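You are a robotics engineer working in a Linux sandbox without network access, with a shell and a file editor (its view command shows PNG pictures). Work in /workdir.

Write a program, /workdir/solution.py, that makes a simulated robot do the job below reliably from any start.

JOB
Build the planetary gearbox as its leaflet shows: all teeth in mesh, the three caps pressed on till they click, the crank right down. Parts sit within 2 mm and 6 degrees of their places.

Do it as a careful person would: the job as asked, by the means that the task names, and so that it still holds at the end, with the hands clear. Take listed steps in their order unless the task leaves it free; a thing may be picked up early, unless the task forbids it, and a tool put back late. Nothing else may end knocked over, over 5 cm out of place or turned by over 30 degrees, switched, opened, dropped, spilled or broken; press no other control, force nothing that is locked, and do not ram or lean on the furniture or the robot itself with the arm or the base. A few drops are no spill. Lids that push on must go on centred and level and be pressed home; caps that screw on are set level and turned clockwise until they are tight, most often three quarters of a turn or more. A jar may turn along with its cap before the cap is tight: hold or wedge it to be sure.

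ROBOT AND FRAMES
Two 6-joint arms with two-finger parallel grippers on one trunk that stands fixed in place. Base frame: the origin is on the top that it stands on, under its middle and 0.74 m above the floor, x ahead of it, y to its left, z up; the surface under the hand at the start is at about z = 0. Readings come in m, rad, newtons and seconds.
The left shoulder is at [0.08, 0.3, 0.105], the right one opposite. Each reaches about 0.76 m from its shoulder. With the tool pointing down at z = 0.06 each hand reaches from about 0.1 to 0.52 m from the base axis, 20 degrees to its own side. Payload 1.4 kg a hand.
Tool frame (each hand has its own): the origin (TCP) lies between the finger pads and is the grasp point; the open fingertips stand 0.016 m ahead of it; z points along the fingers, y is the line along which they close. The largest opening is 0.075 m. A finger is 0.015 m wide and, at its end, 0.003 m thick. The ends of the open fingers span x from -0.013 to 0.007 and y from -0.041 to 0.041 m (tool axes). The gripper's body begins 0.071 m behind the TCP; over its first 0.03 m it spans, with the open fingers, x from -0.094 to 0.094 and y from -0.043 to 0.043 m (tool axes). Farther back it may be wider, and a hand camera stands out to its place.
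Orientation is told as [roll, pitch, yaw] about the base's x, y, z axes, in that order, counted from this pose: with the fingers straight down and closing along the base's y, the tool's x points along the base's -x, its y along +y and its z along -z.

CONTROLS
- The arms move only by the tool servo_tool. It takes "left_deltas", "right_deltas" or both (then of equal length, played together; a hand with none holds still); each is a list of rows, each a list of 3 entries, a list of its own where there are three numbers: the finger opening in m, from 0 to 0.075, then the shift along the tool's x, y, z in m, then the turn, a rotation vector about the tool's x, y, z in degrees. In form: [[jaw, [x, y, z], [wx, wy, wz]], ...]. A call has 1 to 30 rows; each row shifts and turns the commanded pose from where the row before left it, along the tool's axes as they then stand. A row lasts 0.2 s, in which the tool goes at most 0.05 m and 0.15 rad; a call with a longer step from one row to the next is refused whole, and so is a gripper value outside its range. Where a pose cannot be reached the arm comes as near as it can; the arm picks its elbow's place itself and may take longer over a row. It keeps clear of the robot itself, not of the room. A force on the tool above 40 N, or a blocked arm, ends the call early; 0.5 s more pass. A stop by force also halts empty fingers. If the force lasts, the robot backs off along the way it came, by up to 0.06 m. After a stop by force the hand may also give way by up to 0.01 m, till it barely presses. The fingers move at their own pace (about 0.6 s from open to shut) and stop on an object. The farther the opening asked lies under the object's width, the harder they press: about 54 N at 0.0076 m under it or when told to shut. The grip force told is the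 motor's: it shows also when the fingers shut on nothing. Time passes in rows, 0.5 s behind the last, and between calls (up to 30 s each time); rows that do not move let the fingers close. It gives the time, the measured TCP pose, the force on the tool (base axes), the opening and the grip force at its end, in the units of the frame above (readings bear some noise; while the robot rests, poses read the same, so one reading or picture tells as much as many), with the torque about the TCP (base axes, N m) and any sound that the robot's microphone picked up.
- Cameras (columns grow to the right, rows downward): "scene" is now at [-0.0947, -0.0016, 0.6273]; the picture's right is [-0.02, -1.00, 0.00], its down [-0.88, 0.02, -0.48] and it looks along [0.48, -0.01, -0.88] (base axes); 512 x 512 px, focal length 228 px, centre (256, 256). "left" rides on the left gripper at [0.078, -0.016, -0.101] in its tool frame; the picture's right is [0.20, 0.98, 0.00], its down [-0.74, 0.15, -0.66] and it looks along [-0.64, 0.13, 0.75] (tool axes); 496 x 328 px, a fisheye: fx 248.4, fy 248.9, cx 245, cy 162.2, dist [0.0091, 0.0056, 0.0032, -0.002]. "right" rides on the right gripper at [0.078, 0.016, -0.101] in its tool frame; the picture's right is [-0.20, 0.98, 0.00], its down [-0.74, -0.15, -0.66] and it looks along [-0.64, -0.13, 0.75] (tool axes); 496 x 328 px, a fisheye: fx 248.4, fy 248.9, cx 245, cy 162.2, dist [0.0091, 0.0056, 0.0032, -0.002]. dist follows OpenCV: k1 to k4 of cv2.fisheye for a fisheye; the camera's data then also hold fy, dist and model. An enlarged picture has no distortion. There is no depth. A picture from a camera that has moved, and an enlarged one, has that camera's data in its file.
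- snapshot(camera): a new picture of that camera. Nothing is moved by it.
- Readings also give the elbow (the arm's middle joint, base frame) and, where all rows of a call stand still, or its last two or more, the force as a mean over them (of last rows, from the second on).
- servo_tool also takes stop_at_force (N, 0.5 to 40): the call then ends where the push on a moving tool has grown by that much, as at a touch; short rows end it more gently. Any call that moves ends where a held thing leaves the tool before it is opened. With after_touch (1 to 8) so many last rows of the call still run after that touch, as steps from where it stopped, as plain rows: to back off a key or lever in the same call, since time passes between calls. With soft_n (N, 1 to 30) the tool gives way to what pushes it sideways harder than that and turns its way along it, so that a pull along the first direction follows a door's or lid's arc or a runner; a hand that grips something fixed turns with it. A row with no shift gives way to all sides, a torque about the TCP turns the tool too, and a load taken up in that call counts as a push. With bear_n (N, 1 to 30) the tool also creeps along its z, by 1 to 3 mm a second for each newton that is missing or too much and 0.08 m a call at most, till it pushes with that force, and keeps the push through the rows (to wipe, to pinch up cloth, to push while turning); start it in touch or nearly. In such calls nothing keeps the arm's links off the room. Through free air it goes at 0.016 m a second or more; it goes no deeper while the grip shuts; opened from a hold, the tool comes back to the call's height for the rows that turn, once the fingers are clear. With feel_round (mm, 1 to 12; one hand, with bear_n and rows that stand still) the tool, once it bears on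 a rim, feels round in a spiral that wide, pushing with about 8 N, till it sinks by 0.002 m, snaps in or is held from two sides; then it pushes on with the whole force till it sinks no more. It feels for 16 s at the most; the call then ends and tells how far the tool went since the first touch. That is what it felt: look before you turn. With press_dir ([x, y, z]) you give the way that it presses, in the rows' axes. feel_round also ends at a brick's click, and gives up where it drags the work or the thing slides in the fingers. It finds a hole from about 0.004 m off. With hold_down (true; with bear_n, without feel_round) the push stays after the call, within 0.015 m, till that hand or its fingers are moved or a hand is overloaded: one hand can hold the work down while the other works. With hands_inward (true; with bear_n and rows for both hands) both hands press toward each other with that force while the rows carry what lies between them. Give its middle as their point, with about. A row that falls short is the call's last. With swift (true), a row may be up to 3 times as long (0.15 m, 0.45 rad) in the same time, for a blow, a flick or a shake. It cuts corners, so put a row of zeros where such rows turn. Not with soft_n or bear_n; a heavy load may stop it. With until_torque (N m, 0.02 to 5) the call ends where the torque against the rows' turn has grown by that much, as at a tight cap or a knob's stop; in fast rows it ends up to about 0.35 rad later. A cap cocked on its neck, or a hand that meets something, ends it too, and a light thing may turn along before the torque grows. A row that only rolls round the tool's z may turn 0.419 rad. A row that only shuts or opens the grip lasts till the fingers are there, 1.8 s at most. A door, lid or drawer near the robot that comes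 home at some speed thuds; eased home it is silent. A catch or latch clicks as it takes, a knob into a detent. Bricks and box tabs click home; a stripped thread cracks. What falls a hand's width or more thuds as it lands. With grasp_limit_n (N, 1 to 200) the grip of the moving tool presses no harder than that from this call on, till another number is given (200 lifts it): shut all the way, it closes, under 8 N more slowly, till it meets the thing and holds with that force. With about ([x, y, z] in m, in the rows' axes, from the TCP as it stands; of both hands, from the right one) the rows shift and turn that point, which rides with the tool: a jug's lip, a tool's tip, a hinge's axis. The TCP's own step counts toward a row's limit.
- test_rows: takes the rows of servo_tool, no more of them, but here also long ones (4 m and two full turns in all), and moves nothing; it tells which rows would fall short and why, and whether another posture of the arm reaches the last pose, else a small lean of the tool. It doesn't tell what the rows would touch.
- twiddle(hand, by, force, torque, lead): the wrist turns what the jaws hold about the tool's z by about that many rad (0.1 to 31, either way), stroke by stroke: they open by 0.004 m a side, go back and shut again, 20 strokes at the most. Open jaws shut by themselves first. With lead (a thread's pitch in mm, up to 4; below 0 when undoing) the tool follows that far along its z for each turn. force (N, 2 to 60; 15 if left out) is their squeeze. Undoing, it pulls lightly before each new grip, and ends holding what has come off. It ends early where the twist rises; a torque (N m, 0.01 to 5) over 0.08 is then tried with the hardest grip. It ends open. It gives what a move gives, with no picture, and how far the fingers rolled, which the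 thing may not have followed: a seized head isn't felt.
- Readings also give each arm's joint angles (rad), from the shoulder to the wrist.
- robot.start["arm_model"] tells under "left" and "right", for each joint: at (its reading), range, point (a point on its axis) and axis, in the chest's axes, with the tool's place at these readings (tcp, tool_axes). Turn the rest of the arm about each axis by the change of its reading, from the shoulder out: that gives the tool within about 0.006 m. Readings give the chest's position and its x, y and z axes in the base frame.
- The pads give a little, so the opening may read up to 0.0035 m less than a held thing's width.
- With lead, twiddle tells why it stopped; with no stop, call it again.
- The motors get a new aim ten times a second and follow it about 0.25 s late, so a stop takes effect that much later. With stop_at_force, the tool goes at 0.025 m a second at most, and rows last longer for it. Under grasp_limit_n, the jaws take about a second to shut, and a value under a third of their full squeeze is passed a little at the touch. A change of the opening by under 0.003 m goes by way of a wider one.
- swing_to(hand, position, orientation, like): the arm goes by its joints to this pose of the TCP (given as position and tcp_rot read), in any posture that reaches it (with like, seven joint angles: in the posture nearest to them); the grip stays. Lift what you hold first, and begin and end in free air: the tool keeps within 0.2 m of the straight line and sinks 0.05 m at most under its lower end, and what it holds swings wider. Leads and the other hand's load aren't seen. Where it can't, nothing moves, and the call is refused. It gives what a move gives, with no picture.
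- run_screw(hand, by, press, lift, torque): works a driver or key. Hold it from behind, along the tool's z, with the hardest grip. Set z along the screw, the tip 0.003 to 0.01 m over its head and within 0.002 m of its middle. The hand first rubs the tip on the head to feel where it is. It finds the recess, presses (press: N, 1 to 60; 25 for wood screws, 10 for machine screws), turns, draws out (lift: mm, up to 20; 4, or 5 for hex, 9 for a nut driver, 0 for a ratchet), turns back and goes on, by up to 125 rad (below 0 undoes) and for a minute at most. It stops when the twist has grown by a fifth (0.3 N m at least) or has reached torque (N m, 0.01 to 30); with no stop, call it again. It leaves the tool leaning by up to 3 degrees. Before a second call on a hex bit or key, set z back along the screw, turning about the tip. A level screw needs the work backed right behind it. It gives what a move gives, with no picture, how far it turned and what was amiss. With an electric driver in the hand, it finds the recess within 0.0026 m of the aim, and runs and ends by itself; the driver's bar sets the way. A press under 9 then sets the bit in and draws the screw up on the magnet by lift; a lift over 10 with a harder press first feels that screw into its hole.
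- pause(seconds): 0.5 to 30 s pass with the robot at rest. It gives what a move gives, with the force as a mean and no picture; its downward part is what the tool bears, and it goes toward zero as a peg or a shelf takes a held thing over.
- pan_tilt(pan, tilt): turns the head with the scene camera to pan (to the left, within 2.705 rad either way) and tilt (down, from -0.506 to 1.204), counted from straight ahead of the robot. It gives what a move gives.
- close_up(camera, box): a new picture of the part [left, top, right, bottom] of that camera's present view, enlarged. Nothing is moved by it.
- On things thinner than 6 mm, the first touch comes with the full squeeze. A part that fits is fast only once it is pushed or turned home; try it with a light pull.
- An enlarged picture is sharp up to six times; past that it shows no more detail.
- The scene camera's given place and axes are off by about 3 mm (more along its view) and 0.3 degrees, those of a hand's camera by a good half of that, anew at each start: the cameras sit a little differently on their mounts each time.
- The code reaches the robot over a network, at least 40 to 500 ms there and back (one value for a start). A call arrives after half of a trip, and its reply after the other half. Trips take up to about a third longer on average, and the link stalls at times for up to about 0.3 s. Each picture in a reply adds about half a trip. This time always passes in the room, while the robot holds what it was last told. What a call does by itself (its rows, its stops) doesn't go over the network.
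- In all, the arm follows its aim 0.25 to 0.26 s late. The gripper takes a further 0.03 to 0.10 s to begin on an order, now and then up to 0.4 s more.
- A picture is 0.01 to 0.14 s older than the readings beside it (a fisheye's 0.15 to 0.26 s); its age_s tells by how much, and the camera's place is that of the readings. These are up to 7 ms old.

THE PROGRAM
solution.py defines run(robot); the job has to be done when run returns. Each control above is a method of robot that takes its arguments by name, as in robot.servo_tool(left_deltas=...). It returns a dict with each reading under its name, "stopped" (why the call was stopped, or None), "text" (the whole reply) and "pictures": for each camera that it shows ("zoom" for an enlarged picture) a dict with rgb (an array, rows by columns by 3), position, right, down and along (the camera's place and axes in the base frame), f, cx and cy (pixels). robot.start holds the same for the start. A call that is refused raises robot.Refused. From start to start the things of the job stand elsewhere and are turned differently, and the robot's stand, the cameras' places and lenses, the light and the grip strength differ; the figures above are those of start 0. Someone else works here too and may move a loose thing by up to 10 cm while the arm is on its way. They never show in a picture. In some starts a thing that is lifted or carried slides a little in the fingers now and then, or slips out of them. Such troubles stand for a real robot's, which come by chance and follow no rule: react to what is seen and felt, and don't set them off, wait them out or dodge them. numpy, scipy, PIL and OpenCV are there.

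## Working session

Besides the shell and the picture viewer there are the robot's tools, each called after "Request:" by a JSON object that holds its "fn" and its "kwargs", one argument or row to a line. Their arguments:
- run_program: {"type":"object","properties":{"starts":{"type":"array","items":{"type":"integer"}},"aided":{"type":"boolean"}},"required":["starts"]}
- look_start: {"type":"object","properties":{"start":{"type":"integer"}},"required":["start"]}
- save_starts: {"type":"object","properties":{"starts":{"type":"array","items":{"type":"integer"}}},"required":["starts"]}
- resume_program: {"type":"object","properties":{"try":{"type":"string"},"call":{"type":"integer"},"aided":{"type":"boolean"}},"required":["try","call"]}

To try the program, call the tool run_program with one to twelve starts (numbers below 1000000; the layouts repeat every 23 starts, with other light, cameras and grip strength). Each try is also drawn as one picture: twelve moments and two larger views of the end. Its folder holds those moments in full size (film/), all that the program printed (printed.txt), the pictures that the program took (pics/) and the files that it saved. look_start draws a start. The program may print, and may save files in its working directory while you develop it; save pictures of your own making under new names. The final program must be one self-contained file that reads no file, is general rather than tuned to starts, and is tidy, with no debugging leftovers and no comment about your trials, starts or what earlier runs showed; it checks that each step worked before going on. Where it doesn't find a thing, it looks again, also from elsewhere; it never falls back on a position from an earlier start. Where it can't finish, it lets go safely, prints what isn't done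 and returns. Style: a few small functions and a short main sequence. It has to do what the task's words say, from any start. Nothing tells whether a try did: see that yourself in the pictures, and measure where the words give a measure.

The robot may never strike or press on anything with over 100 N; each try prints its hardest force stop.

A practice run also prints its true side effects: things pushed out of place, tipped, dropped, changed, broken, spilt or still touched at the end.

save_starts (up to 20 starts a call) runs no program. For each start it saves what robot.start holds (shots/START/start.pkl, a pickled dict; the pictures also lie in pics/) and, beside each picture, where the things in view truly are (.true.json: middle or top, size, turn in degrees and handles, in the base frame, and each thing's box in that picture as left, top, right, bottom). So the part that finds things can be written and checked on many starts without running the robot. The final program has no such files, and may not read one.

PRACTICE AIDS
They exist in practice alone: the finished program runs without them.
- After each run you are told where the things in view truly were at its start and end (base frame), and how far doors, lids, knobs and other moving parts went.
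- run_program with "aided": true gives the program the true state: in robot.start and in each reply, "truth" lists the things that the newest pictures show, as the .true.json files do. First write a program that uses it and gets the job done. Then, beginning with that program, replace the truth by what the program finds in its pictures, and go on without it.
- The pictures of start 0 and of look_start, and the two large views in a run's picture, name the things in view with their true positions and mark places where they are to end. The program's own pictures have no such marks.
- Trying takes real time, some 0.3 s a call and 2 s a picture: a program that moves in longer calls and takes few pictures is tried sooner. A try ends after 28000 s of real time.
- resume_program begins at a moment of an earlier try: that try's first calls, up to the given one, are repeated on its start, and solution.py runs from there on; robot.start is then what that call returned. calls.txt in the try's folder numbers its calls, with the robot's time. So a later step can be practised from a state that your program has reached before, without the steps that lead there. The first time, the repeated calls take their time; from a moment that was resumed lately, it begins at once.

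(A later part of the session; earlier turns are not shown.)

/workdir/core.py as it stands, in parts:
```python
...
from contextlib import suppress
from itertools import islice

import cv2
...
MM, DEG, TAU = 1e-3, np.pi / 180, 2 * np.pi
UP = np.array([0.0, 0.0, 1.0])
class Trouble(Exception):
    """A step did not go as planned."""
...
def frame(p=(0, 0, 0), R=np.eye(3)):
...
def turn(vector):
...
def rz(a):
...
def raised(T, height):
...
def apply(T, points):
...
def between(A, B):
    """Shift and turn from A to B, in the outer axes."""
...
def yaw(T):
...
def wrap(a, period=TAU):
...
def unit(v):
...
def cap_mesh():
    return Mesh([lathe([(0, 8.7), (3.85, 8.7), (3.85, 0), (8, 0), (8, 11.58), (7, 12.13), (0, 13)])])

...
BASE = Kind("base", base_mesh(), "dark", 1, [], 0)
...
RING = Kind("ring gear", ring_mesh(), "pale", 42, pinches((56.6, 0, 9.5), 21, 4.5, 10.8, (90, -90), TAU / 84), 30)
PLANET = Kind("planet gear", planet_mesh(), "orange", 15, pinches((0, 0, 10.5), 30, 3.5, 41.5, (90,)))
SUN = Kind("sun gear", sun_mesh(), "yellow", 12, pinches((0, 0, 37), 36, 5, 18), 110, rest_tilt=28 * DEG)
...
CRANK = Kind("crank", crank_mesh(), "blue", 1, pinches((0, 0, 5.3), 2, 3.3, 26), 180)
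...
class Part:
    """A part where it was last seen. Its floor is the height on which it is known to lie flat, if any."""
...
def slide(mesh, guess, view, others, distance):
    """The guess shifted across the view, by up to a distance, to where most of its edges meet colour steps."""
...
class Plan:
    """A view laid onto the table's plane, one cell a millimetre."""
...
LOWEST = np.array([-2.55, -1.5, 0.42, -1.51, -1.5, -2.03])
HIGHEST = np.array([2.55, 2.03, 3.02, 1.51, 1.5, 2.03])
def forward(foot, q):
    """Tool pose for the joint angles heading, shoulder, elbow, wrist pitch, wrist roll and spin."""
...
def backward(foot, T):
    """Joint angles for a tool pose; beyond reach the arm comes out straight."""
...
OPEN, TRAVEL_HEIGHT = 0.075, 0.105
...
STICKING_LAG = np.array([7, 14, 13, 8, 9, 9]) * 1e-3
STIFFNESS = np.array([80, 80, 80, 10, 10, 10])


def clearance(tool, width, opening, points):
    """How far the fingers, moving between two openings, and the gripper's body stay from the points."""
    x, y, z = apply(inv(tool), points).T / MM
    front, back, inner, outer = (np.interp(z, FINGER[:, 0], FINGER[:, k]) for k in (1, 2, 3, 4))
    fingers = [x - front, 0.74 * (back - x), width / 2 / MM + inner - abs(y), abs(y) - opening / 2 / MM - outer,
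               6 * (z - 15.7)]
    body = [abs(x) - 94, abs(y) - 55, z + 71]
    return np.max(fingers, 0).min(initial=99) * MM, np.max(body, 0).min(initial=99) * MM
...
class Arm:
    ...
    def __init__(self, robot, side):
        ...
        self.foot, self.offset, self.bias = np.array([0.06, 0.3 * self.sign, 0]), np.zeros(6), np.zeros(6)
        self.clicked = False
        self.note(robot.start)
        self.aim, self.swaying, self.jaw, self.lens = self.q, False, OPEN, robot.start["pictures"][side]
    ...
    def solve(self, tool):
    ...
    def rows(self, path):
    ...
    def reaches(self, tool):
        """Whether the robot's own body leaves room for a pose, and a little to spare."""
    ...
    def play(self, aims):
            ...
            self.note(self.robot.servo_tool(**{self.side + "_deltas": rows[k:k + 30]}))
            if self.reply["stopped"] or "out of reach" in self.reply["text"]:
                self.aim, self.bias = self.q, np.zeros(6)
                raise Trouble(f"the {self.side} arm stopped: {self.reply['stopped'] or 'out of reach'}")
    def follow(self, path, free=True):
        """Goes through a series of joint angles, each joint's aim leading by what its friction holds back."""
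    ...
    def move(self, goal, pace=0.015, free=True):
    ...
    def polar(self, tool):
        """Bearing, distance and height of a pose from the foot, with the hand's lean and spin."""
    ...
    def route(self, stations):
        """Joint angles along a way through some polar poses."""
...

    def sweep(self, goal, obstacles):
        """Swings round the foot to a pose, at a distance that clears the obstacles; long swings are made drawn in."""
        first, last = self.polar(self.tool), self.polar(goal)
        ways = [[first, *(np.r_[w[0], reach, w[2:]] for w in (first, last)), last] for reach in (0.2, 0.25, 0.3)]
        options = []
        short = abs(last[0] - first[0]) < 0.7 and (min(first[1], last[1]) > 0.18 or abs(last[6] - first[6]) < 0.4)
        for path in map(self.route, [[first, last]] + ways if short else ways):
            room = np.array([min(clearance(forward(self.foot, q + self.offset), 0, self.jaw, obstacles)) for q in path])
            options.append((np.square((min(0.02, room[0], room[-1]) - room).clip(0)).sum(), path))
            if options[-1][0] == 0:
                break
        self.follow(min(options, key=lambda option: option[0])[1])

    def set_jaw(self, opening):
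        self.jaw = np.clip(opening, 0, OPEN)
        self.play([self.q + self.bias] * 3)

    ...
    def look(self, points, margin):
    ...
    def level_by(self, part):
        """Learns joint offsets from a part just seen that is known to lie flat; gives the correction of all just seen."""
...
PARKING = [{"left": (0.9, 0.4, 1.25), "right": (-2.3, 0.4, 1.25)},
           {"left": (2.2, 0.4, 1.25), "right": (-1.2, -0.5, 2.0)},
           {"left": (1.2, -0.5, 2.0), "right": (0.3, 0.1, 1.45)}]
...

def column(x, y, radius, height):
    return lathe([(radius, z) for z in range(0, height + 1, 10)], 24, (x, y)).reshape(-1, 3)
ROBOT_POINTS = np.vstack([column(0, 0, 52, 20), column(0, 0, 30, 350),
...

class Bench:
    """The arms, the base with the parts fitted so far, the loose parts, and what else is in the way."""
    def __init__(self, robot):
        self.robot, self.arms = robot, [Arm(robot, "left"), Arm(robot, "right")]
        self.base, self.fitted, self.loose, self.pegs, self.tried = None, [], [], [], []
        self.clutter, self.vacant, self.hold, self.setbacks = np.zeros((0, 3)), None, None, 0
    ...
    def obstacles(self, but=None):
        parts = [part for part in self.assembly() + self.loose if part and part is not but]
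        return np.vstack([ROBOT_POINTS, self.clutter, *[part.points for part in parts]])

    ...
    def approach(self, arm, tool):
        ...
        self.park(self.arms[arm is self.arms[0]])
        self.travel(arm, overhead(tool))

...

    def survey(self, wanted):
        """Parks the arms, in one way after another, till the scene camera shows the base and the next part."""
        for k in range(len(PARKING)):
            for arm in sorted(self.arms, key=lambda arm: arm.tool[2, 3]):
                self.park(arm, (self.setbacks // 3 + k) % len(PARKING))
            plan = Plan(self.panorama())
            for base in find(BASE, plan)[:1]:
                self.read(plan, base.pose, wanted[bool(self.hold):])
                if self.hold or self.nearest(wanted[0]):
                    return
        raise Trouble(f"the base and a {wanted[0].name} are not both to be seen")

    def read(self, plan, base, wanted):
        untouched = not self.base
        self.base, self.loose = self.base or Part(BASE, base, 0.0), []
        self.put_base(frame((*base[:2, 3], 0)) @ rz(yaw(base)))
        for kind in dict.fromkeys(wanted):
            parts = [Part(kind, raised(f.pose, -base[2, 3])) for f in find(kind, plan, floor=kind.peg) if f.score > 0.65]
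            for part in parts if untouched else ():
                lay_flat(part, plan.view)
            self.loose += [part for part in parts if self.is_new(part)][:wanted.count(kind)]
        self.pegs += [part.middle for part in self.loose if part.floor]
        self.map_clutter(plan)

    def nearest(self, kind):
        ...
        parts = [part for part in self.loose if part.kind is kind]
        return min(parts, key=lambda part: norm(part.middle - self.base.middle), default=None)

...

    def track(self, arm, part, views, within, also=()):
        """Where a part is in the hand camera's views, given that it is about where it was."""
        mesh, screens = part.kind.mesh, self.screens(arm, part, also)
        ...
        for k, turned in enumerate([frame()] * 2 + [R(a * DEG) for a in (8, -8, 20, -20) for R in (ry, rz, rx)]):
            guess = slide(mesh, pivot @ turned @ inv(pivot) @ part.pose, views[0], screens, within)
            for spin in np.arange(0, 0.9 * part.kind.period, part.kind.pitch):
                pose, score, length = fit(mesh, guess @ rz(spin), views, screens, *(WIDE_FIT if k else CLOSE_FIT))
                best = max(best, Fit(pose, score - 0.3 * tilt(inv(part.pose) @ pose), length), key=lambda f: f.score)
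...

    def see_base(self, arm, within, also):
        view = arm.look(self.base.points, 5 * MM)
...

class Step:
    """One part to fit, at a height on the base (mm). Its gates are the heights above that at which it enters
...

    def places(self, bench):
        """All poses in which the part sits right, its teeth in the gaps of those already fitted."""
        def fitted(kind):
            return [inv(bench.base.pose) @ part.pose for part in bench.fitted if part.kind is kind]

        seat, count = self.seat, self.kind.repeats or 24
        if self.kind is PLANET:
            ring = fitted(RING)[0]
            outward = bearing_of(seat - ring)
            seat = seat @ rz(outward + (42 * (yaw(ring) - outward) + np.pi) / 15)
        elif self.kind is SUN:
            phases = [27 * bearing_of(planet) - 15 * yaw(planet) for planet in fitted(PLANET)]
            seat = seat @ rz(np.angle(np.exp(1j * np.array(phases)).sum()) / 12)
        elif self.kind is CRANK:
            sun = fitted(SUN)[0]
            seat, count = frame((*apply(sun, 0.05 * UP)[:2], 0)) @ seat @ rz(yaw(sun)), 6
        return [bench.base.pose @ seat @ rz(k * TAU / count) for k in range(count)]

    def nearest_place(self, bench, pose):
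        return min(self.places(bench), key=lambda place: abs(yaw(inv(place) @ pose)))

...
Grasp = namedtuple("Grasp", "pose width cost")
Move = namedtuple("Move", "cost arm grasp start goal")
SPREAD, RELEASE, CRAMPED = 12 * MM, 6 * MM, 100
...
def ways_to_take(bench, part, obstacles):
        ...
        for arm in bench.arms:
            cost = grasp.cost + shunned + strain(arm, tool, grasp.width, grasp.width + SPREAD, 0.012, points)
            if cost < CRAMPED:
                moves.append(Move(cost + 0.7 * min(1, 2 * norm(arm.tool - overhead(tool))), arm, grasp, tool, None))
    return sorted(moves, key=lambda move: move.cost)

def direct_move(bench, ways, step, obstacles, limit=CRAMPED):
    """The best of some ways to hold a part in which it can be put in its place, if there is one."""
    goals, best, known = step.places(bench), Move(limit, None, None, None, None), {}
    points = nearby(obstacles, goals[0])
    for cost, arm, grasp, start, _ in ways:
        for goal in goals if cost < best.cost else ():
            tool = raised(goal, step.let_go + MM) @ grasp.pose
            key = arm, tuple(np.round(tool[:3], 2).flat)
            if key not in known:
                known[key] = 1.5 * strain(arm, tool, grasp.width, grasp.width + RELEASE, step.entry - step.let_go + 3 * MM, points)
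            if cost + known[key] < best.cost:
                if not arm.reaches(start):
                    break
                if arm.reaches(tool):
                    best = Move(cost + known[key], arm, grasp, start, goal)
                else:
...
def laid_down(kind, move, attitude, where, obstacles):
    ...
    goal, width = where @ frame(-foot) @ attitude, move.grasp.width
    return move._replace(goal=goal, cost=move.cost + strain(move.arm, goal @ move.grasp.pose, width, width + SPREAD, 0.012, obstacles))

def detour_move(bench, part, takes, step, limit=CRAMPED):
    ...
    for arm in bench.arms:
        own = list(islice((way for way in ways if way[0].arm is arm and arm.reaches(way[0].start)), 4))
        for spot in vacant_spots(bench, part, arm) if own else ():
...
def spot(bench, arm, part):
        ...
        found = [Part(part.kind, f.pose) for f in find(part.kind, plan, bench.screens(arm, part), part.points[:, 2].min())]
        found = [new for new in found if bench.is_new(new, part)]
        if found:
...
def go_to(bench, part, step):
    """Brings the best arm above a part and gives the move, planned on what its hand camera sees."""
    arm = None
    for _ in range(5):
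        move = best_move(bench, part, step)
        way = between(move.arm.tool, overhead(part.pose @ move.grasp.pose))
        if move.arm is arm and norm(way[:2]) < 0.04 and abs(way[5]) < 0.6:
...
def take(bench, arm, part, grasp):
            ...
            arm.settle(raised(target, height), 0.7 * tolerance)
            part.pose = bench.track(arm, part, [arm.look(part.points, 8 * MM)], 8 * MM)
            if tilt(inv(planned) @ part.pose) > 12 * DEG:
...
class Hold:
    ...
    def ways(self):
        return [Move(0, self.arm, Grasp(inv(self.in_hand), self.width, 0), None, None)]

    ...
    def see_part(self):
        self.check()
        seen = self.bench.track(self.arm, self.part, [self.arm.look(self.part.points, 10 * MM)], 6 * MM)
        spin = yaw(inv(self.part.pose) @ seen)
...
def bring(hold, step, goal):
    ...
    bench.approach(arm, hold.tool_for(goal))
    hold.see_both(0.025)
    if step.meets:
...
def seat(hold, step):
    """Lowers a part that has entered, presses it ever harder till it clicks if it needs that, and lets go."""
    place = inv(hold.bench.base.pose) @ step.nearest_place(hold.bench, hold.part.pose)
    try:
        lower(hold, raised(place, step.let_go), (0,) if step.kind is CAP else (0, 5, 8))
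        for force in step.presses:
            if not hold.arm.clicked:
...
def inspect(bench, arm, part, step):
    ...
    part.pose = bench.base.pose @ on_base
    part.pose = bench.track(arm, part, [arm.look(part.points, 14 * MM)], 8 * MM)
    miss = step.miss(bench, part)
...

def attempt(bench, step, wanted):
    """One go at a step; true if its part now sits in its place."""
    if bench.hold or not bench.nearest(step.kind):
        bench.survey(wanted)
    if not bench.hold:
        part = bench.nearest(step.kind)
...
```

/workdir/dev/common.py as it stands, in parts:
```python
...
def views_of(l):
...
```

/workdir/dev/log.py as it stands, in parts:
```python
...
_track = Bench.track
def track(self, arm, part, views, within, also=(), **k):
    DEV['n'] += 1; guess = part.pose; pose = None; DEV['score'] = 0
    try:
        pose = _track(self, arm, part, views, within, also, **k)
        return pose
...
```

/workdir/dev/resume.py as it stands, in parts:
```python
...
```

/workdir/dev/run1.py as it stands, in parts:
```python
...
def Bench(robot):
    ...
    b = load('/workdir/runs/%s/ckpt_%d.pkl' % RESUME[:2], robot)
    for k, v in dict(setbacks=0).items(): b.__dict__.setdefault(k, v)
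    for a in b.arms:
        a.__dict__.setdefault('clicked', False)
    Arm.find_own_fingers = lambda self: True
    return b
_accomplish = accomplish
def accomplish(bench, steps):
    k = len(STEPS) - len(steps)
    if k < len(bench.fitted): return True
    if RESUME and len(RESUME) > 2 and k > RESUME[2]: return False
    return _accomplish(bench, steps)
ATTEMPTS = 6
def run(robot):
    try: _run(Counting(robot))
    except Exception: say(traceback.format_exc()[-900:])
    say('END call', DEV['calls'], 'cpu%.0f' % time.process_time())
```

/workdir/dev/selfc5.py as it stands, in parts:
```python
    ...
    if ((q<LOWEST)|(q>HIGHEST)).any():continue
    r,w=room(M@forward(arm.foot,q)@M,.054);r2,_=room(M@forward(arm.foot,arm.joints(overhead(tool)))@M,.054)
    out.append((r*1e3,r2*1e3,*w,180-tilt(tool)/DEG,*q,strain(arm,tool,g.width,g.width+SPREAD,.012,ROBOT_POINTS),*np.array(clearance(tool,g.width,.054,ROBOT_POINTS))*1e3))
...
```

```bash
cd /workdir && cat > dev/selfc7.py <<'EOF'
from selfc import *
from scipy.optimize import least_squares
B,F,_=load();foot=np.array([.06,-.3,0])
rng=np.random.default_rng(int(sys.argv[1]))
F=[F[i] for i in rng.choice(len(F),1500,replace=False)]
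prep=lambda Ts,jaw:(inv(np.array(Ts)),np.array(jaw))
free=prep([b[1] for b in B]+[f[1] for f in F],[b[0] for b in B+F]);hit=prep([b[2] for b in B],[b[0] for b in B])
H0=np.array([[1,0,8,6,18,3],[87,19,-103,6,6,28],[-38,0,-59,45,60,17],[-76,0,-151,31,37,51],[-30,0,-230,30,30,30]],float)
p0=np.array([62,106,64, 73,35,44, 0,26,53, 0,70,31, -50,180,31, -70,400,31.])
if int(sys.argv[1])%2:p0[9:]=[0,70,31,-25,130,31,-100,400,31]
def dists(x,D):
    Ti,jaw=D;x=x*MM;H=x[:H0.size].reshape(-1,6);p=x[H0.size:];out=[]
    m=np.insert(p[6:].reshape(-1,3),1,0,axis=1)
    S=np.vstack([[p[0],-.3,p[1],p[2]],np.linspace([.06,-.3-p[3],p[4],p[5]],[.06,-.3+p[3],p[4],p[5]],7),m[0],np.linspace(m[1],m[2],6),np.linspace(m[2],m[3],8)])
    P=S[:,:3]@Ti[:,:3,:3].transpose(0,2,1)+Ti[:,None,:3,3]
    for k,h in enumerate(H):
        d=abs(P-h[:3])-h[3:6]
        if k==0:d[...,1]-=jaw[:,None]/2
        out.append(np.minimum.reduceat(norm(d.clip(0),axis=2)-S[:,3],[0,1,8,9,15],axis=1))
    return np.hstack(out)/MM
x0=np.r_[H0.ravel(),p0]
def res(x,t):
    sm=lambda d:-t*np.log(np.exp(-d.clip(-60,200)/t).sum(1))
    H=x[:H0.size].reshape(-1,6)
    return np.r_[np.minimum(sm(dists(x,free)),0),1.5*np.maximum(sm(dists(x,hit)),0),0.1*(x-x0),10*H[:,3:6].clip(None,0).ravel(),10*H[[0,2,3,4],1]]
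x=x0+rng.normal(0,1,len(x0))
for t in (3,1,.5):x=least_squares(res,x,args=(t,),loss='soft_l1',f_scale=8,max_nfev=20).x
print(np.abs(res(x,.5)).sum());print(x[:H0.size].reshape(-1,6).round());print(x[H0.size:].round().reshape(-1,3))
dh=dists(x,hit);df=dists(x,free).min(1)
print('which\n',np.bincount(dh.argmin(1),minlength=25).reshape(5,-1));print('hit pct',np.percentile(dh.min(1),[50,80,90,95,98,99,100]),'free',np.percentile(df[:len(B)],[0,1,5,20,50]))
for i in np.argsort(-dh.min(1))[:12:3]:
    T=inv(hit[0][i]);print(round(dh[i].min()),divmod(dh[i].argmin(),5),ints(T[:3,3]*1e3),backward(foot,T),B[i][0])
EOF
cd dev && (OMP_NUM_THREADS=1 python selfc7.py 0 > ../tmp/o1.txt & OMP_NUM_THREADS=1 python selfc7.py 1 > ../tmp/o2.txt; wait; cat ../tmp/o1.txt ../tmp/o2.txt | sed 's/np.int64//g')
```

```text
4059.241439244308
[[  -1.    0.    9.    5.   15.   -0.]
 [  92.   19. -101.    0.   -0.   22.]
 [ -39.    0.  -57.   43.   58.   12.]
 [ -86.    0. -147.   14.   46.   29.]
 [ -15.    0. -272.   -0.    2.   99.]]
[[  59.  104.   70.]
 [  73.   36.   47.]
 [  -3.   24.   58.]
 [   0.   64.   40.]
 [ -29.  167.   25.]
 [-155.  422.   83.]]
which
 [[ 86 172  47  47   0]
 [229  13   0  32   7]
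 [373 100  32 188   3]
 [  2   1   0  25  33]
 [  1   0   0   0   8]]
hit pct [-4.57  0.02  2.63  6.06 10.59 13.77 24.03] free [-27.19 -13.59  -7.32  -2.38   2.24]
24 ((3), (4))  104 -142   78 [ 1.76 -0.13  2.25  1.2  -0.34  0.44] 0.02
21 ((1), (0))  134 -390  103 [-1.46 -0.25  2.26  1.42  0.49  0.38] 0.02
18 ((3), (4))   90 -100  109 [ 1.8  -0.15  2.09  1.26 -0.66 -0.87] 0.075
15 ((3), (4))   70 -115  122 [ 1.88 -0.17  2.05  1.46 -0.14  1.42] 0.02
4007.700667657683
[[  -2.    0.    8.    6.   16.   -0.]
 [  93.   20. -101.   -0.    1.   23.]
 [ -39.    0.  -56.   43.   58.   12.]
 [ -85.    0. -158.   15.   45.   15.]
 [ -27.   -0. -245.   22.   -0.   57.]]
[[  59.  103.   69.]
 [  73.   37.   46.]
 [   5.   32.   49.]
 [  -3.   41.   51.]
 [ -13.  130.   24.]
 [-138.  386.   71.]]
which
 [[ 91 171  33  61   0]
 [229  13   0  22  22]
 [370 100  24 167  39]
 [  1   1   0   8  43]
 [  1   0   0   0   3]]
hit pct [-4.53  0.08  2.63  5.53 10.24 13.78 22.51] free [-27.53 -13.51  -7.22  -2.35   2.39]
23 ((0), (0))  156 -306   76 [-0.49 -0.08  2.3   1.38  0.28  0.14] 0.02
20 ((0), (0))  152 -306  118 [-0.45 -0.56  2.27  1.44  0.28  0.27] 0.02
18 ((2), (4))  -38 -119  118 [ 2.04 -0.19  2.    1.43 -0.22 -1.75] 0.075
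15 ((1), (0))  131 -226   87 [ 0.57 -0.3   2.29  1.36  0.19  0.17] 0.02
```

```bash
cd /workdir && grep -A40 "^9 cap" runs/021_start11/dev.txt | cut -c1-200 | head -24; python tools/show.py 3 1.0 021_start11:206,207,208,208r,209,210
```

```text
9 cap call 631 t670 cpu65
   find #205 cap ['484.7 -101.8 0.6 t1 s0.89']
  take right 484.9 -101.6 0.1 tilt 1 lean 20 off -0.5 0.2 -0.1 -0.8 1.3 0.6 bias -1.2 -2.6 0.6 2.9 -0.9 0.8
   reach #206 [-6.6 -1.7 -9.1 | -0.0 -0.4 0.1] F -1.0 0.5 -0.7 g28.1 s 0.51 0.70
   reach #207 [-4.3 -2.0 -10.8 | 0.1 0.2 0.2] F 1.3 0.6 -0.3 g28.1 s 0.48 0.70
TROUBLE the cap is not where it was #208 call 653 track<track<take<take
9 cap call 653 t698 cpu69
  survey call 693 ['base 263 -203 t0', 'cap 260 -175 t0', 'cran 407 -237 t0']
TROUBLE no way to take the cap #208 call 693 detour_move<best_move<go_to
9 cap call 693 t742 cpu76
  survey call 733 ['base 263 -203 t0', 'cap 260 -175 t0', 'cran 407 -237 t0']
TROUBLE no way to take the cap #208 call 733 detour_move<best_move<go_to
9 cap call 733 t791 cpu84
TROUBLE the base and a cap are not both to be seen #208 call 773 survey
9 cap call 773 t841 cpu90
  survey call 799 ['base 263 -203 t0', 'cap 260 -175 t0', 'cran 407 -237 t0']
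TROUBLE no way to take the cap #208 call 799 detour_move<best_move<go_to
9 cap call 799 t870 cpu95
  survey call 825 ['base 263 -203 t0', 'cap 260 -175 t0', 'cran 407 -237 t0']
TROUBLE no way to take the cap #208 call 825 detour_move<best_move<go_to
END call 828 cpu101Traceback (most recent call last):
  File "/workdir/tools/show.py", line 8, in <module>
    raw=n.endswith('r');l=L[int(n.rstrip('r'))];V=views_of(l)
                          ~^^^^^^^^^^^^^^^^^^^^
KeyError: 209
```

View /workdir/tmp/a.png

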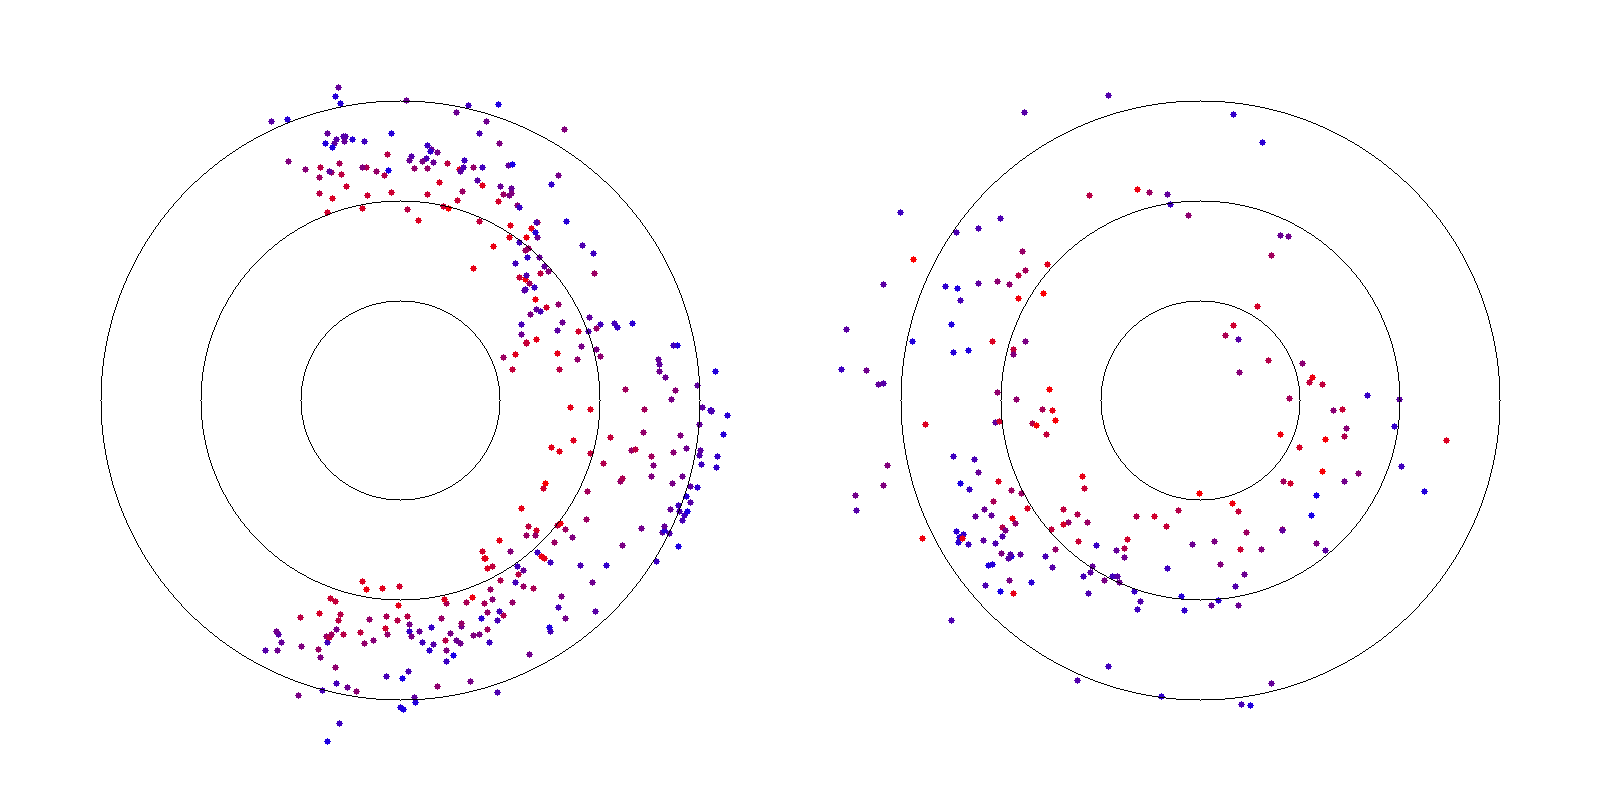

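```bash
cd /workdir && python tools/show.py 3 1.0 021_start11:205,206,207,208,206r,208r; cat dev/t8.py
```

```text
import sys;sys.path.insert(0,'/workdir/dev')
from common import *
import core,types
def retrack(l,guess=None,within=None):
    b=types.SimpleNamespace(screens=lambda *a:screens_of(l));arm=types.SimpleNamespace(tool=l['tool'])
    sc=[];f0=core.fit
    def f(*a,**k):r=f0(*a,**k);sc.append(r);return r
    core.fit=f
    try:T=Bench.track(b,arm,Part(KINDS[l['kind']],l['guess'] if guess is None else guess),views_of(l),within or l['within'])
    except Trouble:T=None
    core.fit=f0
    return T,max([r.score for r in sc if T is None or r.pose is T]),len(sc)
if __name__=='__main__':
  for a in sys.argv[1:]:
    run,ns=a.split(':');L=looks(run);hand=ns.endswith('h');a,b=map(int,ns.rstrip('h').split('-'))
    l=L[a];T=l['found'][0] if 'found' in l else l['pose'];kind=l['kind'].replace('find ','');tool=l.get('tool')
    for n in range(a+('found' in l),b+1):
        l=L[n]
        if l['kind']!=kind:continue
        g=l['tool']@inv(tool)@T if hand else T
        U,s,k=retrack(l,g)
        if U is None:print(n,'fail %.2f'%s);continue
        d=between(g,U);print(n,d[:3]*1e3,d[3:]/DEG,'s%.2f n%d'%(s,k),'old %.2f'%l['score'],'tilt %.1f'%(tilt(U)/DEG));T=U;tool=l['tool']
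```

View /workdir/tmp/a.png

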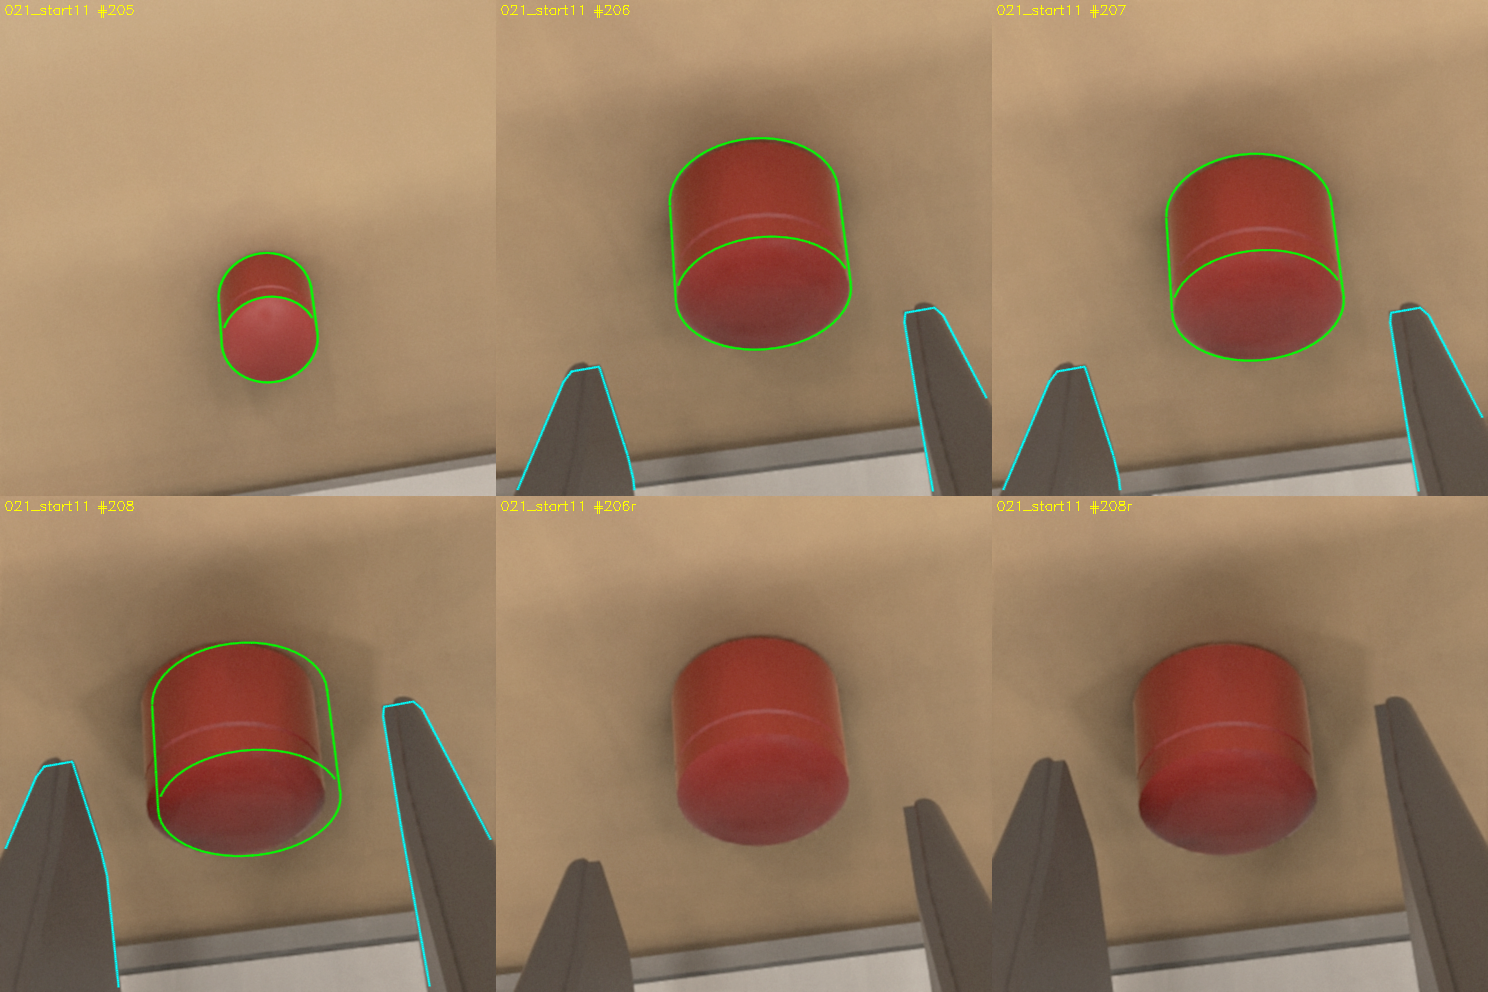

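```bash
cd /workdir && cp -r src tmp/src_021 && cat > tmp/e.py <<'EOF'
import sys;sys.path.insert(0,'/workdir/tools')
from sub import *
sub('20',"(8, 0), (8, 11.58), (7, 12.13), (0, 13)])])","(8, 0), (8, 11.35), (7.8, 11.72), (7, 12.13), (0, 13)])])")
# ---- arm
sub('55','''STIFFNESS = np.array([80, 80, 80, 10, 10, 10])
''','''STIFFNESS = np.array([80, 80, 80, 10, 10, 10])
# What the robot keeps apart: boxes (middle, half sizes) round the right hand's fingertips, camera, slide and wrist,
# and balls (middle, radius) round its shoulders, their plates and the mast.
HAND_BOXES = MM * np.array([(-1, 0, 9, 5, 15, 0), (92, 19, -101, 0, 0, 22), (-39, 0, -57, 43, 58, 12),
                            (-86, 0, -147, 14, 46, 29)])
BODY_BALLS = MM * np.vstack([*[(59, y, 104, 70) for y in (300, -300)],
                             *[(60, y + d, 36, 47) for y in (300, -300) for d in np.linspace(-73, 73, 7)],
                             (-3, 0, 24, 58), np.linspace((0, 0, 64, 40), (-29, 0, 167, 25), 6),
                             np.linspace((-29, 0, 167, 25), (-155, 0, 422, 83), 8)])
''')
fn('55','overhead','''
def overhead(tool, way=UP):
    return frame(way * max(0, TRAVEL_HEIGHT - tool[2, 3]) / way[2]) @ tool
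''')
sub('55',"        self.clicked = False\n","        self.clicked = self.cornered = False\n")
fn('55','joints','''
    def joints(self, tool, pivot=None):
        """Joint readings for a tool pose, with the fingers leaning outward about a pivot if the reach asks for it."""
        axis, about = unit(np.cross(tool[:3, 3] - self.foot, UP)), frame(tool[:3, 3] if pivot is None else pivot)
        for lean in np.arange(0, 45) * DEG:
            q = self.solve(about @ turn(lean * axis) @ inv(about) @ tool)
            if q[2] > LOWEST[2] and q[3] < HIGHEST[3]:
                break
        return q.clip(LOWEST, HIGHEST)

    def lookout(self, tool):
        """The pose at travel height from which the fingers point at another."""
        way = tool[:3, 2] if norm(tool[:3, 3] - self.foot) > 0.28 else UP
        return forward(self.foot, self.joints(overhead(tool, way), tool[:3, 3]) + self.offset)
''')
fn('55','reaches','''
    def room(self, q, opening):
        """How far the hand stays from the robot's own body at some joint readings."""
        balls = apply(inv(forward(self.foot, q)), BODY_BALLS[:, :3]) * (1, -self.sign, 1)
        gaps = abs(balls[:, None] - HAND_BOXES[:, :3]) - HAND_BOXES[:, 3:]
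        gaps[:, 0, 1] -= opening / 2
        return (norm(gaps.clip(0), axis=2).min(1) - BODY_BALLS[:, 3]).min()
''')
sub('55','''            if self.reply["stopped"] or "out of reach" in self.reply["text"]:
''','''            self.cornered = "out of reach" in self.reply["text"]
            if self.reply["stopped"] or self.cornered:
''')
fn('55','rise','''
    def get_clear(self):
        """Leaves a place too near the robot's body by a single stride, since short steps from there are not made."""
        strides = [frame(apply(rz(k * TAU / 8), (0.02, 0, 0.025))) @ self.tool for k in range(8)]
        self.aim, self.cornered = max(map(self.joints, strides), key=lambda q: self.room(q, self.jaw)), False
        self.note(self.robot.servo_tool(**{self.side + "_deltas": self.rows([self.q, self.aim])}))
        if self.reply["stopped"] or "out of reach" in self.reply["text"]:
            self.aim = self.q

    def rise(self):
        if self.cornered:
            self.get_clear()
        if self.tool[2, 3] < TRAVEL_HEIGHT - 0.01:
            self.move(overhead(self.tool))
''')
fn('55','sweep','''
    def sweep(self, goal, obstacles):
        """Swings round the foot to a pose, by the first of several ways that is clear; long swings are made drawn in."""
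        ends = first, last = self.polar(self.tool), self.polar(goal)
        drawn_in = [[np.r_[w[0], reach - 0.2 * min(0, w[4]), w[2:]] for w in ends] for reach in (0.2, 0.25, 0.3)]
        unchanged = [[np.r_[heading, w[1:]] for w in ends] for heading in (first[0], last[0], 0)]
        options = []
        for stations in [[]] * int(abs(last[0] - first[0]) < 0.7) + drawn_in + unchanged:
            path = self.route([first, *stations, last])
            room = np.array([(self.room(q, self.jaw), *clearance(forward(self.foot, q + self.offset), 0, self.jaw, obstacles))
                             for q in path])
            options.append((np.square((room[[0, -1]].min(0, initial=0.02) - room).clip(0)).sum(), path))
            if options[-1][0] == 0:
                break
        self.follow(min(options, key=lambda option: option[0])[1])
''')
# ---- bench
s=open(path('60')).read()
a=s.index("def column(");b=s.index("class Bench:")
open(path('60'),'w').write(s[:a]+s[b:])
sub('60',"np.vstack([ROBOT_POINTS, self.clutter,","np.vstack([self.clutter,")
sub('60',"self.travel(arm, overhead(tool))","self.travel(arm, arm.lookout(tool))")
sub('60',"self.base, self.fitted, self.loose, self.pegs, self.tried = None, [], [], [], []","self.base, self.fitted, self.loose, self.pegs, self.tried, self.sought = None, [], [], [], [], []")
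fn('60','survey','''
    def survey(self, wanted):
        """Parks the arms, in one way after another, till the scene camera shows the base and the next part."""
        for k in range(len(PARKING)):
            for arm in sorted(self.arms, key=lambda arm: arm.tool[2, 3]):
                self.park(arm, (self.setbacks // 3 + k) % len(PARKING))
            if self.hold and self.hold.is_lost():
                self.hold = None
            with suppress(Trouble):
                self.read(Plan(self.panorama()), wanted[bool(self.hold):])
                if self.hold or self.nearest(wanted[0]):
                    return
        raise Trouble(f"the base and a {wanted[0].name} are not both to be seen")

    def find_base(self, plan):
        """Finds the base in the scene: by its colour while it is bare, later near where it was."""
        if len(self.fitted) < 2:
            for found in find(BASE, plan)[:1]:
                self.base = self.base or Part(BASE, found.pose, 0.0)
                return self.put_base(found.pose)
        if not self.base:
            raise Trouble("the base is not to be seen")
        self.follow_base(self.arms[0], plan.view, 0.11)
''')
fn('60','read','''
    def read(self, plan, wanted):
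        untouched = not self.base
        self.find_base(plan)
        base, self.loose = self.base.pose, []
        self.put_base(frame((*base[:2, 3], 0)) @ rz(yaw(base)))
        for kind in dict.fromkeys(wanted):
            parts = [Part(kind, raised(f.pose, -base[2, 3])) for f in find(kind, plan, floor=kind.peg) if f.score > 0.65]
            for part in parts if untouched else ():
                lay_flat(part, plan.view)
            self.loose += sorted((part for part in parts if self.is_new(part, plan.view)), key=self.visits)[:wanted.count(kind)]
        self.pegs += [part.middle for part in self.loose if part.floor]
        self.map_clutter(plan)

    def visits(self, part):
        """How often a hand has set out for this spot in the present step."""
        return sum(norm((part.middle - spot)[:2]) < 0.02 for spot in self.sought)
''')
sub('60',"key=lambda part: norm(part.middle - self.base.middle), default=None)","key=lambda part: self.visits(part) // 2 + norm(part.middle - self.base.middle), default=None)")
fn('60','is_new','''
    def is_new(self, part, view, but=None):
        """Whether a part that a view shows is not just a known one of the same colour."""
        twins = [o for o in self.fitted + self.loose if o.kind.colour == part.kind.colour and o.kind is not RING and o is not but]
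        ray = unit(part.middle - view.pose[:3, 3])
        return norm(part.middle - self.base.middle) < 0.56 and all(norm(np.cross(ray, part.middle - o.middle)) > 0.011 for o in twins)
''')
fn('60','see_base','''
    def follow_base(self, arm, view, within, also=()):
        """Finds the base anew in a view, up to some distance from where it was."""
        before = self.base.pose
        for distance in (within, within / 3):
            self.put_base(slide(BASE.mesh, before, view, self.screens(arm, self.base, also), distance))
            with suppress(Trouble):
                return self.put_base(self.track(arm, self.base, view, max(4 * MM, distance / 10), also))
            self.put_base(before)
        raise Trouble("the base is not where it was")

    def see_base(self, arm, within, also):
        self.follow_base(arm, arm.look(self.base.points, max(5 * MM, within / 2)), within, also)
        self.put_base(arm.level_by(self.base) @ self.base.pose)
''')
sub('60','''def track(self, arm, part, views, within, also=()):
        """Where a part is in the hand camera's views, given''','''def track(self, arm, part, view, within, also=()):
        """Where a part is in a view, given''')
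sub('60',"@ part.pose, views[0], screens","@ part.pose, view, screens")
sub('60',"guess @ rz(spin), views, screens","guess @ rz(spin), [view], screens")
# ---- steps
fn('65','places','''
    def places(self, bench):
        """All poses in which the part sits right: its teeth in the gaps of those already fitted, and the sun's
        hexagon and the crank pointing at a post, so that a cap keeps the crank from drooping."""
        def fitted(kind):
            return [inv(bench.base.pose) @ part.pose for part in bench.fitted if part.kind is kind]

        seat, count = self.seat, self.kind.repeats or 24
        if self.kind is PLANET:
            ring = fitted(RING)[0]
            outward = bearing_of(seat - ring)
            seat = seat @ rz(outward + (42 * (yaw(ring) - outward) + np.pi) / 15)
        elif self.kind is SUN:
            phases = [27 * bearing_of(planet) - 15 * yaw(planet) for planet in fitted(PLANET)]
            seat, count = seat @ rz(TAU / 4 + np.angle(np.exp(1j * np.array(phases)).sum()) / 12), 6
        elif self.kind is CRANK:
            sun = fitted(SUN)[0]
            seat, count = frame((*apply(sun, 0.05 * UP)[:2], 0)) @ seat @ rz(TAU / 4 + past_post(sun)), 3
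        return [bench.base.pose @ seat @ rz(k * TAU / count) for k in range(count)]
''')
sub('65','''class Step:''','''def past_post(pose):
    """How far a hexagon's nearest corner is turned past a post."""
    return wrap(yaw(pose) - TAU / 4, TAU / 6)


class Step:''')
# ---- plan
fn('70','strain','''
def strain(arm, tool, width, opening, obstacles, span=(0, 0.012)):
    """How awkward it is to work between two heights over a tool pose; infinite if joints or obstacles forbid it."""
    low, high = (arm.solve(raised(tool, height)) for height in span)
    leeway = (np.array([low - LOWEST, high - LOWEST, HIGHEST - low, HIGHEST - high]) / JOINT_MARGIN).min()
    if leeway < -1:
        return np.inf
    room = min(arm.room(q, opening) for q in (low, high, arm.solve(overhead(tool))))
    fingers, body = clearance(tool, width, opening, obstacles)
    body = min(body, apply(tool, BODY_CORNERS)[:, 2].min() - 3 * MM)
    if fingers < -5 * MM or body < 0 or room < 0:
        return np.inf
    beside = clearance(raised(tool, 2 * MM), width, opening, obstacles)[0]
    tight = np.array([3 - beside / (2.5 * MM), 2 - body / 0.015, 6 - room / (5 * MM)]).clip(0)
    return (CRAMPED * (leeway < 1 or fingers < 0 or body < 6 * MM) + tight @ tight + 4 * max(0, 0.9 - high[2])
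            + (low[5] / 1.8)**4 + 2 * (1 - tool[2, 2]**2) + 20 * tool[2, 1]**2)
''')
sub('70',"grasp.width + SPREAD, 0.012, points)","grasp.width + SPREAD, points)")
sub('70',"width, width + SPREAD, 0.012, obstacles))","width, width + SPREAD, obstacles))")
fn('70','direct_move','''
def direct_move(bench, ways, step, obstacles, limit=CRAMPED):
    """The best of some ways to hold a part in which it can be put in its place, if there is one."""
    goals, best, known = step.places(bench), Move(limit, None, None, None, None), {}
    points, span = nearby(obstacles, goals[0]), (-0.035 * bool(step.presses), step.entry - step.let_go + 3 * MM)
    for cost, arm, grasp, start, _ in ways:
        for goal in goals if cost < best.cost else ():
            tool = raised(goal, step.let_go + MM) @ grasp.pose
            key = arm, tuple(np.round(tool[:3], 2).flat)
            if key not in known:
                known[key] = 1.5 * strain(arm, tool, grasp.width, grasp.width + RELEASE, points, span)
            if cost + known[key] < best.cost:
                best = Move(cost + known[key], arm, grasp, start, goal)
    return best if best.arm else None
''')
sub('70',"own = list(islice((way for way in ways if way[0].arm is arm and arm.reaches(way[0].start)), 4))","own = [way for way in ways if way[0].arm is arm][:4]")
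sub('10',"from itertools import islice\n","")
sub('70','Move = namedtuple("Move", "cost arm grasp start goal")','Move = namedtuple("Move", "cost arm grasp goal", defaults=[None] * 3)')
sub('70',"Move(limit, None, None, None, None)","Move(limit)")
sub('70',"for cost, arm, grasp, start, _ in ways","for cost, arm, grasp, _ in ways")
sub('70',"arm, grasp, start, goal)","arm, grasp, goal)")
sub('70',"arm, grasp, tool, None))","arm, grasp))")
sub('80',"self.width, 0), None, None)]","self.width, 0))]")
# ---- take
sub('80',"bench.is_new(new, part)","bench.is_new(new, plan.view, part)")
sub('80',"way = between(move.arm.tool, overhead(part.pose @ move.grasp.pose))","way = between(move.arm.tool, move.arm.lookout(part.pose @ move.grasp.pose))")
sub('80',"    arm = None\n","    arm = None\n    bench.sought.append(part.middle)\n")
sub('80',"[arm.look(part.points, 8 * MM)]","arm.look(part.points, 8 * MM)")
sub('80',"[self.arm.look(self.part.points, 10 * MM)]","self.arm.look(self.part.points, 10 * MM)")
fn('80','check','''
    def is_lost(self):
        return self.arm.gap < self.width - 5.5 * MM

    def check(self):
        self.part.pose = self.arm.tool @ self.in_hand
        if self.is_lost():
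            raise Trouble(f"the {self.part.kind.name} is not in the hand")
''')
# ---- place
sub('85',"hold.see_both(0.025)","hold.see_both(0.05)")
sub('85',"[arm.look(part.points, 14 * MM)]","arm.look(part.points, 14 * MM)")
sub('85','''hold.part.pose)
    try:''','''hold.part.pose)
    if step.kind is CRANK:
        place = place @ rz(-past_post(place))
    try:''')
# ---- main
sub('90','''def attempt(bench, step, wanted):''','''def attempt(bench, step):''')
sub('90','''    if bench.hold or not bench.nearest(step.kind):
        bench.survey(wanted)
''','')
fn('90','accomplish','''
def accomplish(bench, steps):
    """Works at the first of the steps till its part sits. After any trouble the loose parts are sought anew."""
    bench.setbacks, bench.tried, bench.sought, troubled = 0, [], [], False
    for _ in range(ATTEMPTS):
        try:
            if troubled or not bench.nearest(steps[0].kind):
                bench.survey([step.kind for step in steps])
            troubled = False
            if attempt(bench, steps[0]):
                return True
        except (Trouble, bench.robot.Refused) as trouble:
            print(f"Fitting the {steps[0].kind.name}: {trouble}.")
            bench.setbacks, troubled = bench.setbacks + 1, True
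    return False
''')
# ---- dev
L='/workdir/dev/log.py'
sub(L,"def track(self, arm, part, views, within, also=(), **k):\n","def track(self, arm, part, view, within, also=(), **k):\n    if len(view.rgb) > 600: return _track(self, arm, part, view, within, also)\n    views = [view]\n")
sub(L,"pose = _track(self, arm, part, views,","pose = _track(self, arm, part, view,")
sub('/workdir/dev/t8.py',"views_of(l),within or","views_of(l)[0],within or")
sub('/workdir/dev/resume.py',"dict(setbacks=0)","dict(setbacks=0, sought=[])")
sub('/workdir/dev/resume.py',"a.__dict__.setdefault('clicked', False)","a.__dict__.setdefault('cornered', False)")
EOF
python tmp/e.py && cat >> dev/log.py <<'EOF'
_survey = Bench.survey
def survey(self, wanted):
    try: return _survey(self, wanted)
    except Trouble as e:
        say('TROUBLE', e, 'call %d' % DEV['calls'], '<'.join(f.name for f in traceback.extract_tb(e.__traceback__)[:0:-1]))
        raise
Bench.survey = survey
EOF
tools/build.sh dev/log.py dev/resume.py dev/run1.py; cat dev/t5.py dev/t7.py tools/table.py
```

```text
from common import *
for run in sys.argv[1:]:
    s=int(run.split('start')[1]);b=Bench(Fake(s));t0=time.time()
    P=Plan(panoramas(run)[0]);b.read(P,find(BASE,P)[0].pose,[st.kind for st in STEPS]);print(run,len(b.loose),[(p.kind.name,int(tilt(p.pose)/DEG)) for p in b.loose if p.floor is None],'%.0fs'%(time.time()-t0))
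    o=[];t0=time.time()
    for st in STEPS:
        part=[p for p in b.loose if p.kind is st.kind][0]
        for k in range(3):
            m=best_move(b,part,st);d=bool(norm(m.goal[:2,3]-b.base.pose[:2,3])>.05)
            a=m.arm;o.append('%s%s %s c%.0f l%.0f'%('>'*d,st.kind.name[:3],a.side[0],m.cost,180-tilt(m.grasp.pose)/DEG)+(' t%.0f @%s'%(tilt(m.goal)/DEG,m.goal[:2,3]) if d else ''))
            part.pose=m.goal
            if not d:break
        b.loose.remove(part);b.fitted.append(part)
    print('  ','|'.join(o),'%.0fs'%(time.time()-t0))
from common import *
for a in sys.argv[1:]:
    run,ns=a.split(':');L=looks(run)
    for n in map(int,ns.split(',')):
        l=L[n];t0=time.time();print(run,n,[(f.pose[:3,3].round(3),int(tilt(f.pose)/DEG),round(float(f.score),2)) for f in find(KINDS[l['kind'][5:]],Plan(views_of(l)[0]),(),l['floor'])],'%.1fs'%(time.time()-t0))
import sys,glob,re
# one line per run: per attempt  step:reach/aim/dip/lower + outcome
for d in sorted(glob.glob('/workdir/runs/%s*'%sys.argv[1]),key=lambda d:int(d.split('start')[1])):
    o=[]
    for blk in re.split(r'\n(?=\d+ [a-z])',open(d+'/dev.txt').read())[1:]:
        c=[len(re.findall(r'^   %s '%k,blk,re.M)) for k in('reach','aim','dip','lower')]
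        t=re.search(r'TROUBLE (.*) #(\d+)',blk)
        o.append('%s:%s'%(blk.split()[0],'/'.join(map(str,c)) if any(c) else '')+('!%s#%s'%('-'.join(re.sub(r'\b(the|is|a|to|in|gear|are|be|it)\b|; the comm.*|the \w+ arm stopped:|stopped in row.*hand\):','',t[1]).split())[:24],t[2]) if t else ''))
    print(d.split('start')[1],' '.join(o), 'CRASH' if 'Error' in open(d+'/dev.txt').read() else '')Traceback (most recent call last):
  File "/workdir/tmp/e.py", line 275, in <module>
    sub('/workdir/dev/resume.py',"dict(setbacks=0)","dict(setbacks=0, sought=[])")
    ~~~^^^^^^^^^^^^^^^^^^^^^^^^^^^^^^^^^^^^^^^^^^^^^^^^^^^^^^^^^^^^^^^^^^^^^^^^^^^
  File "/workdir/tools/sub.py", line 5, in sub
    p=path(f);s=open(p).read();assert s.count(old)==1,(f,old,s.count(old));open(p,'w').write(s.replace(old,new))
                                      ^^^^^^^^^^^^^^^
AssertionError: ('/workdir/dev/resume.py', 'dict(setbacks=0)', 0)
```

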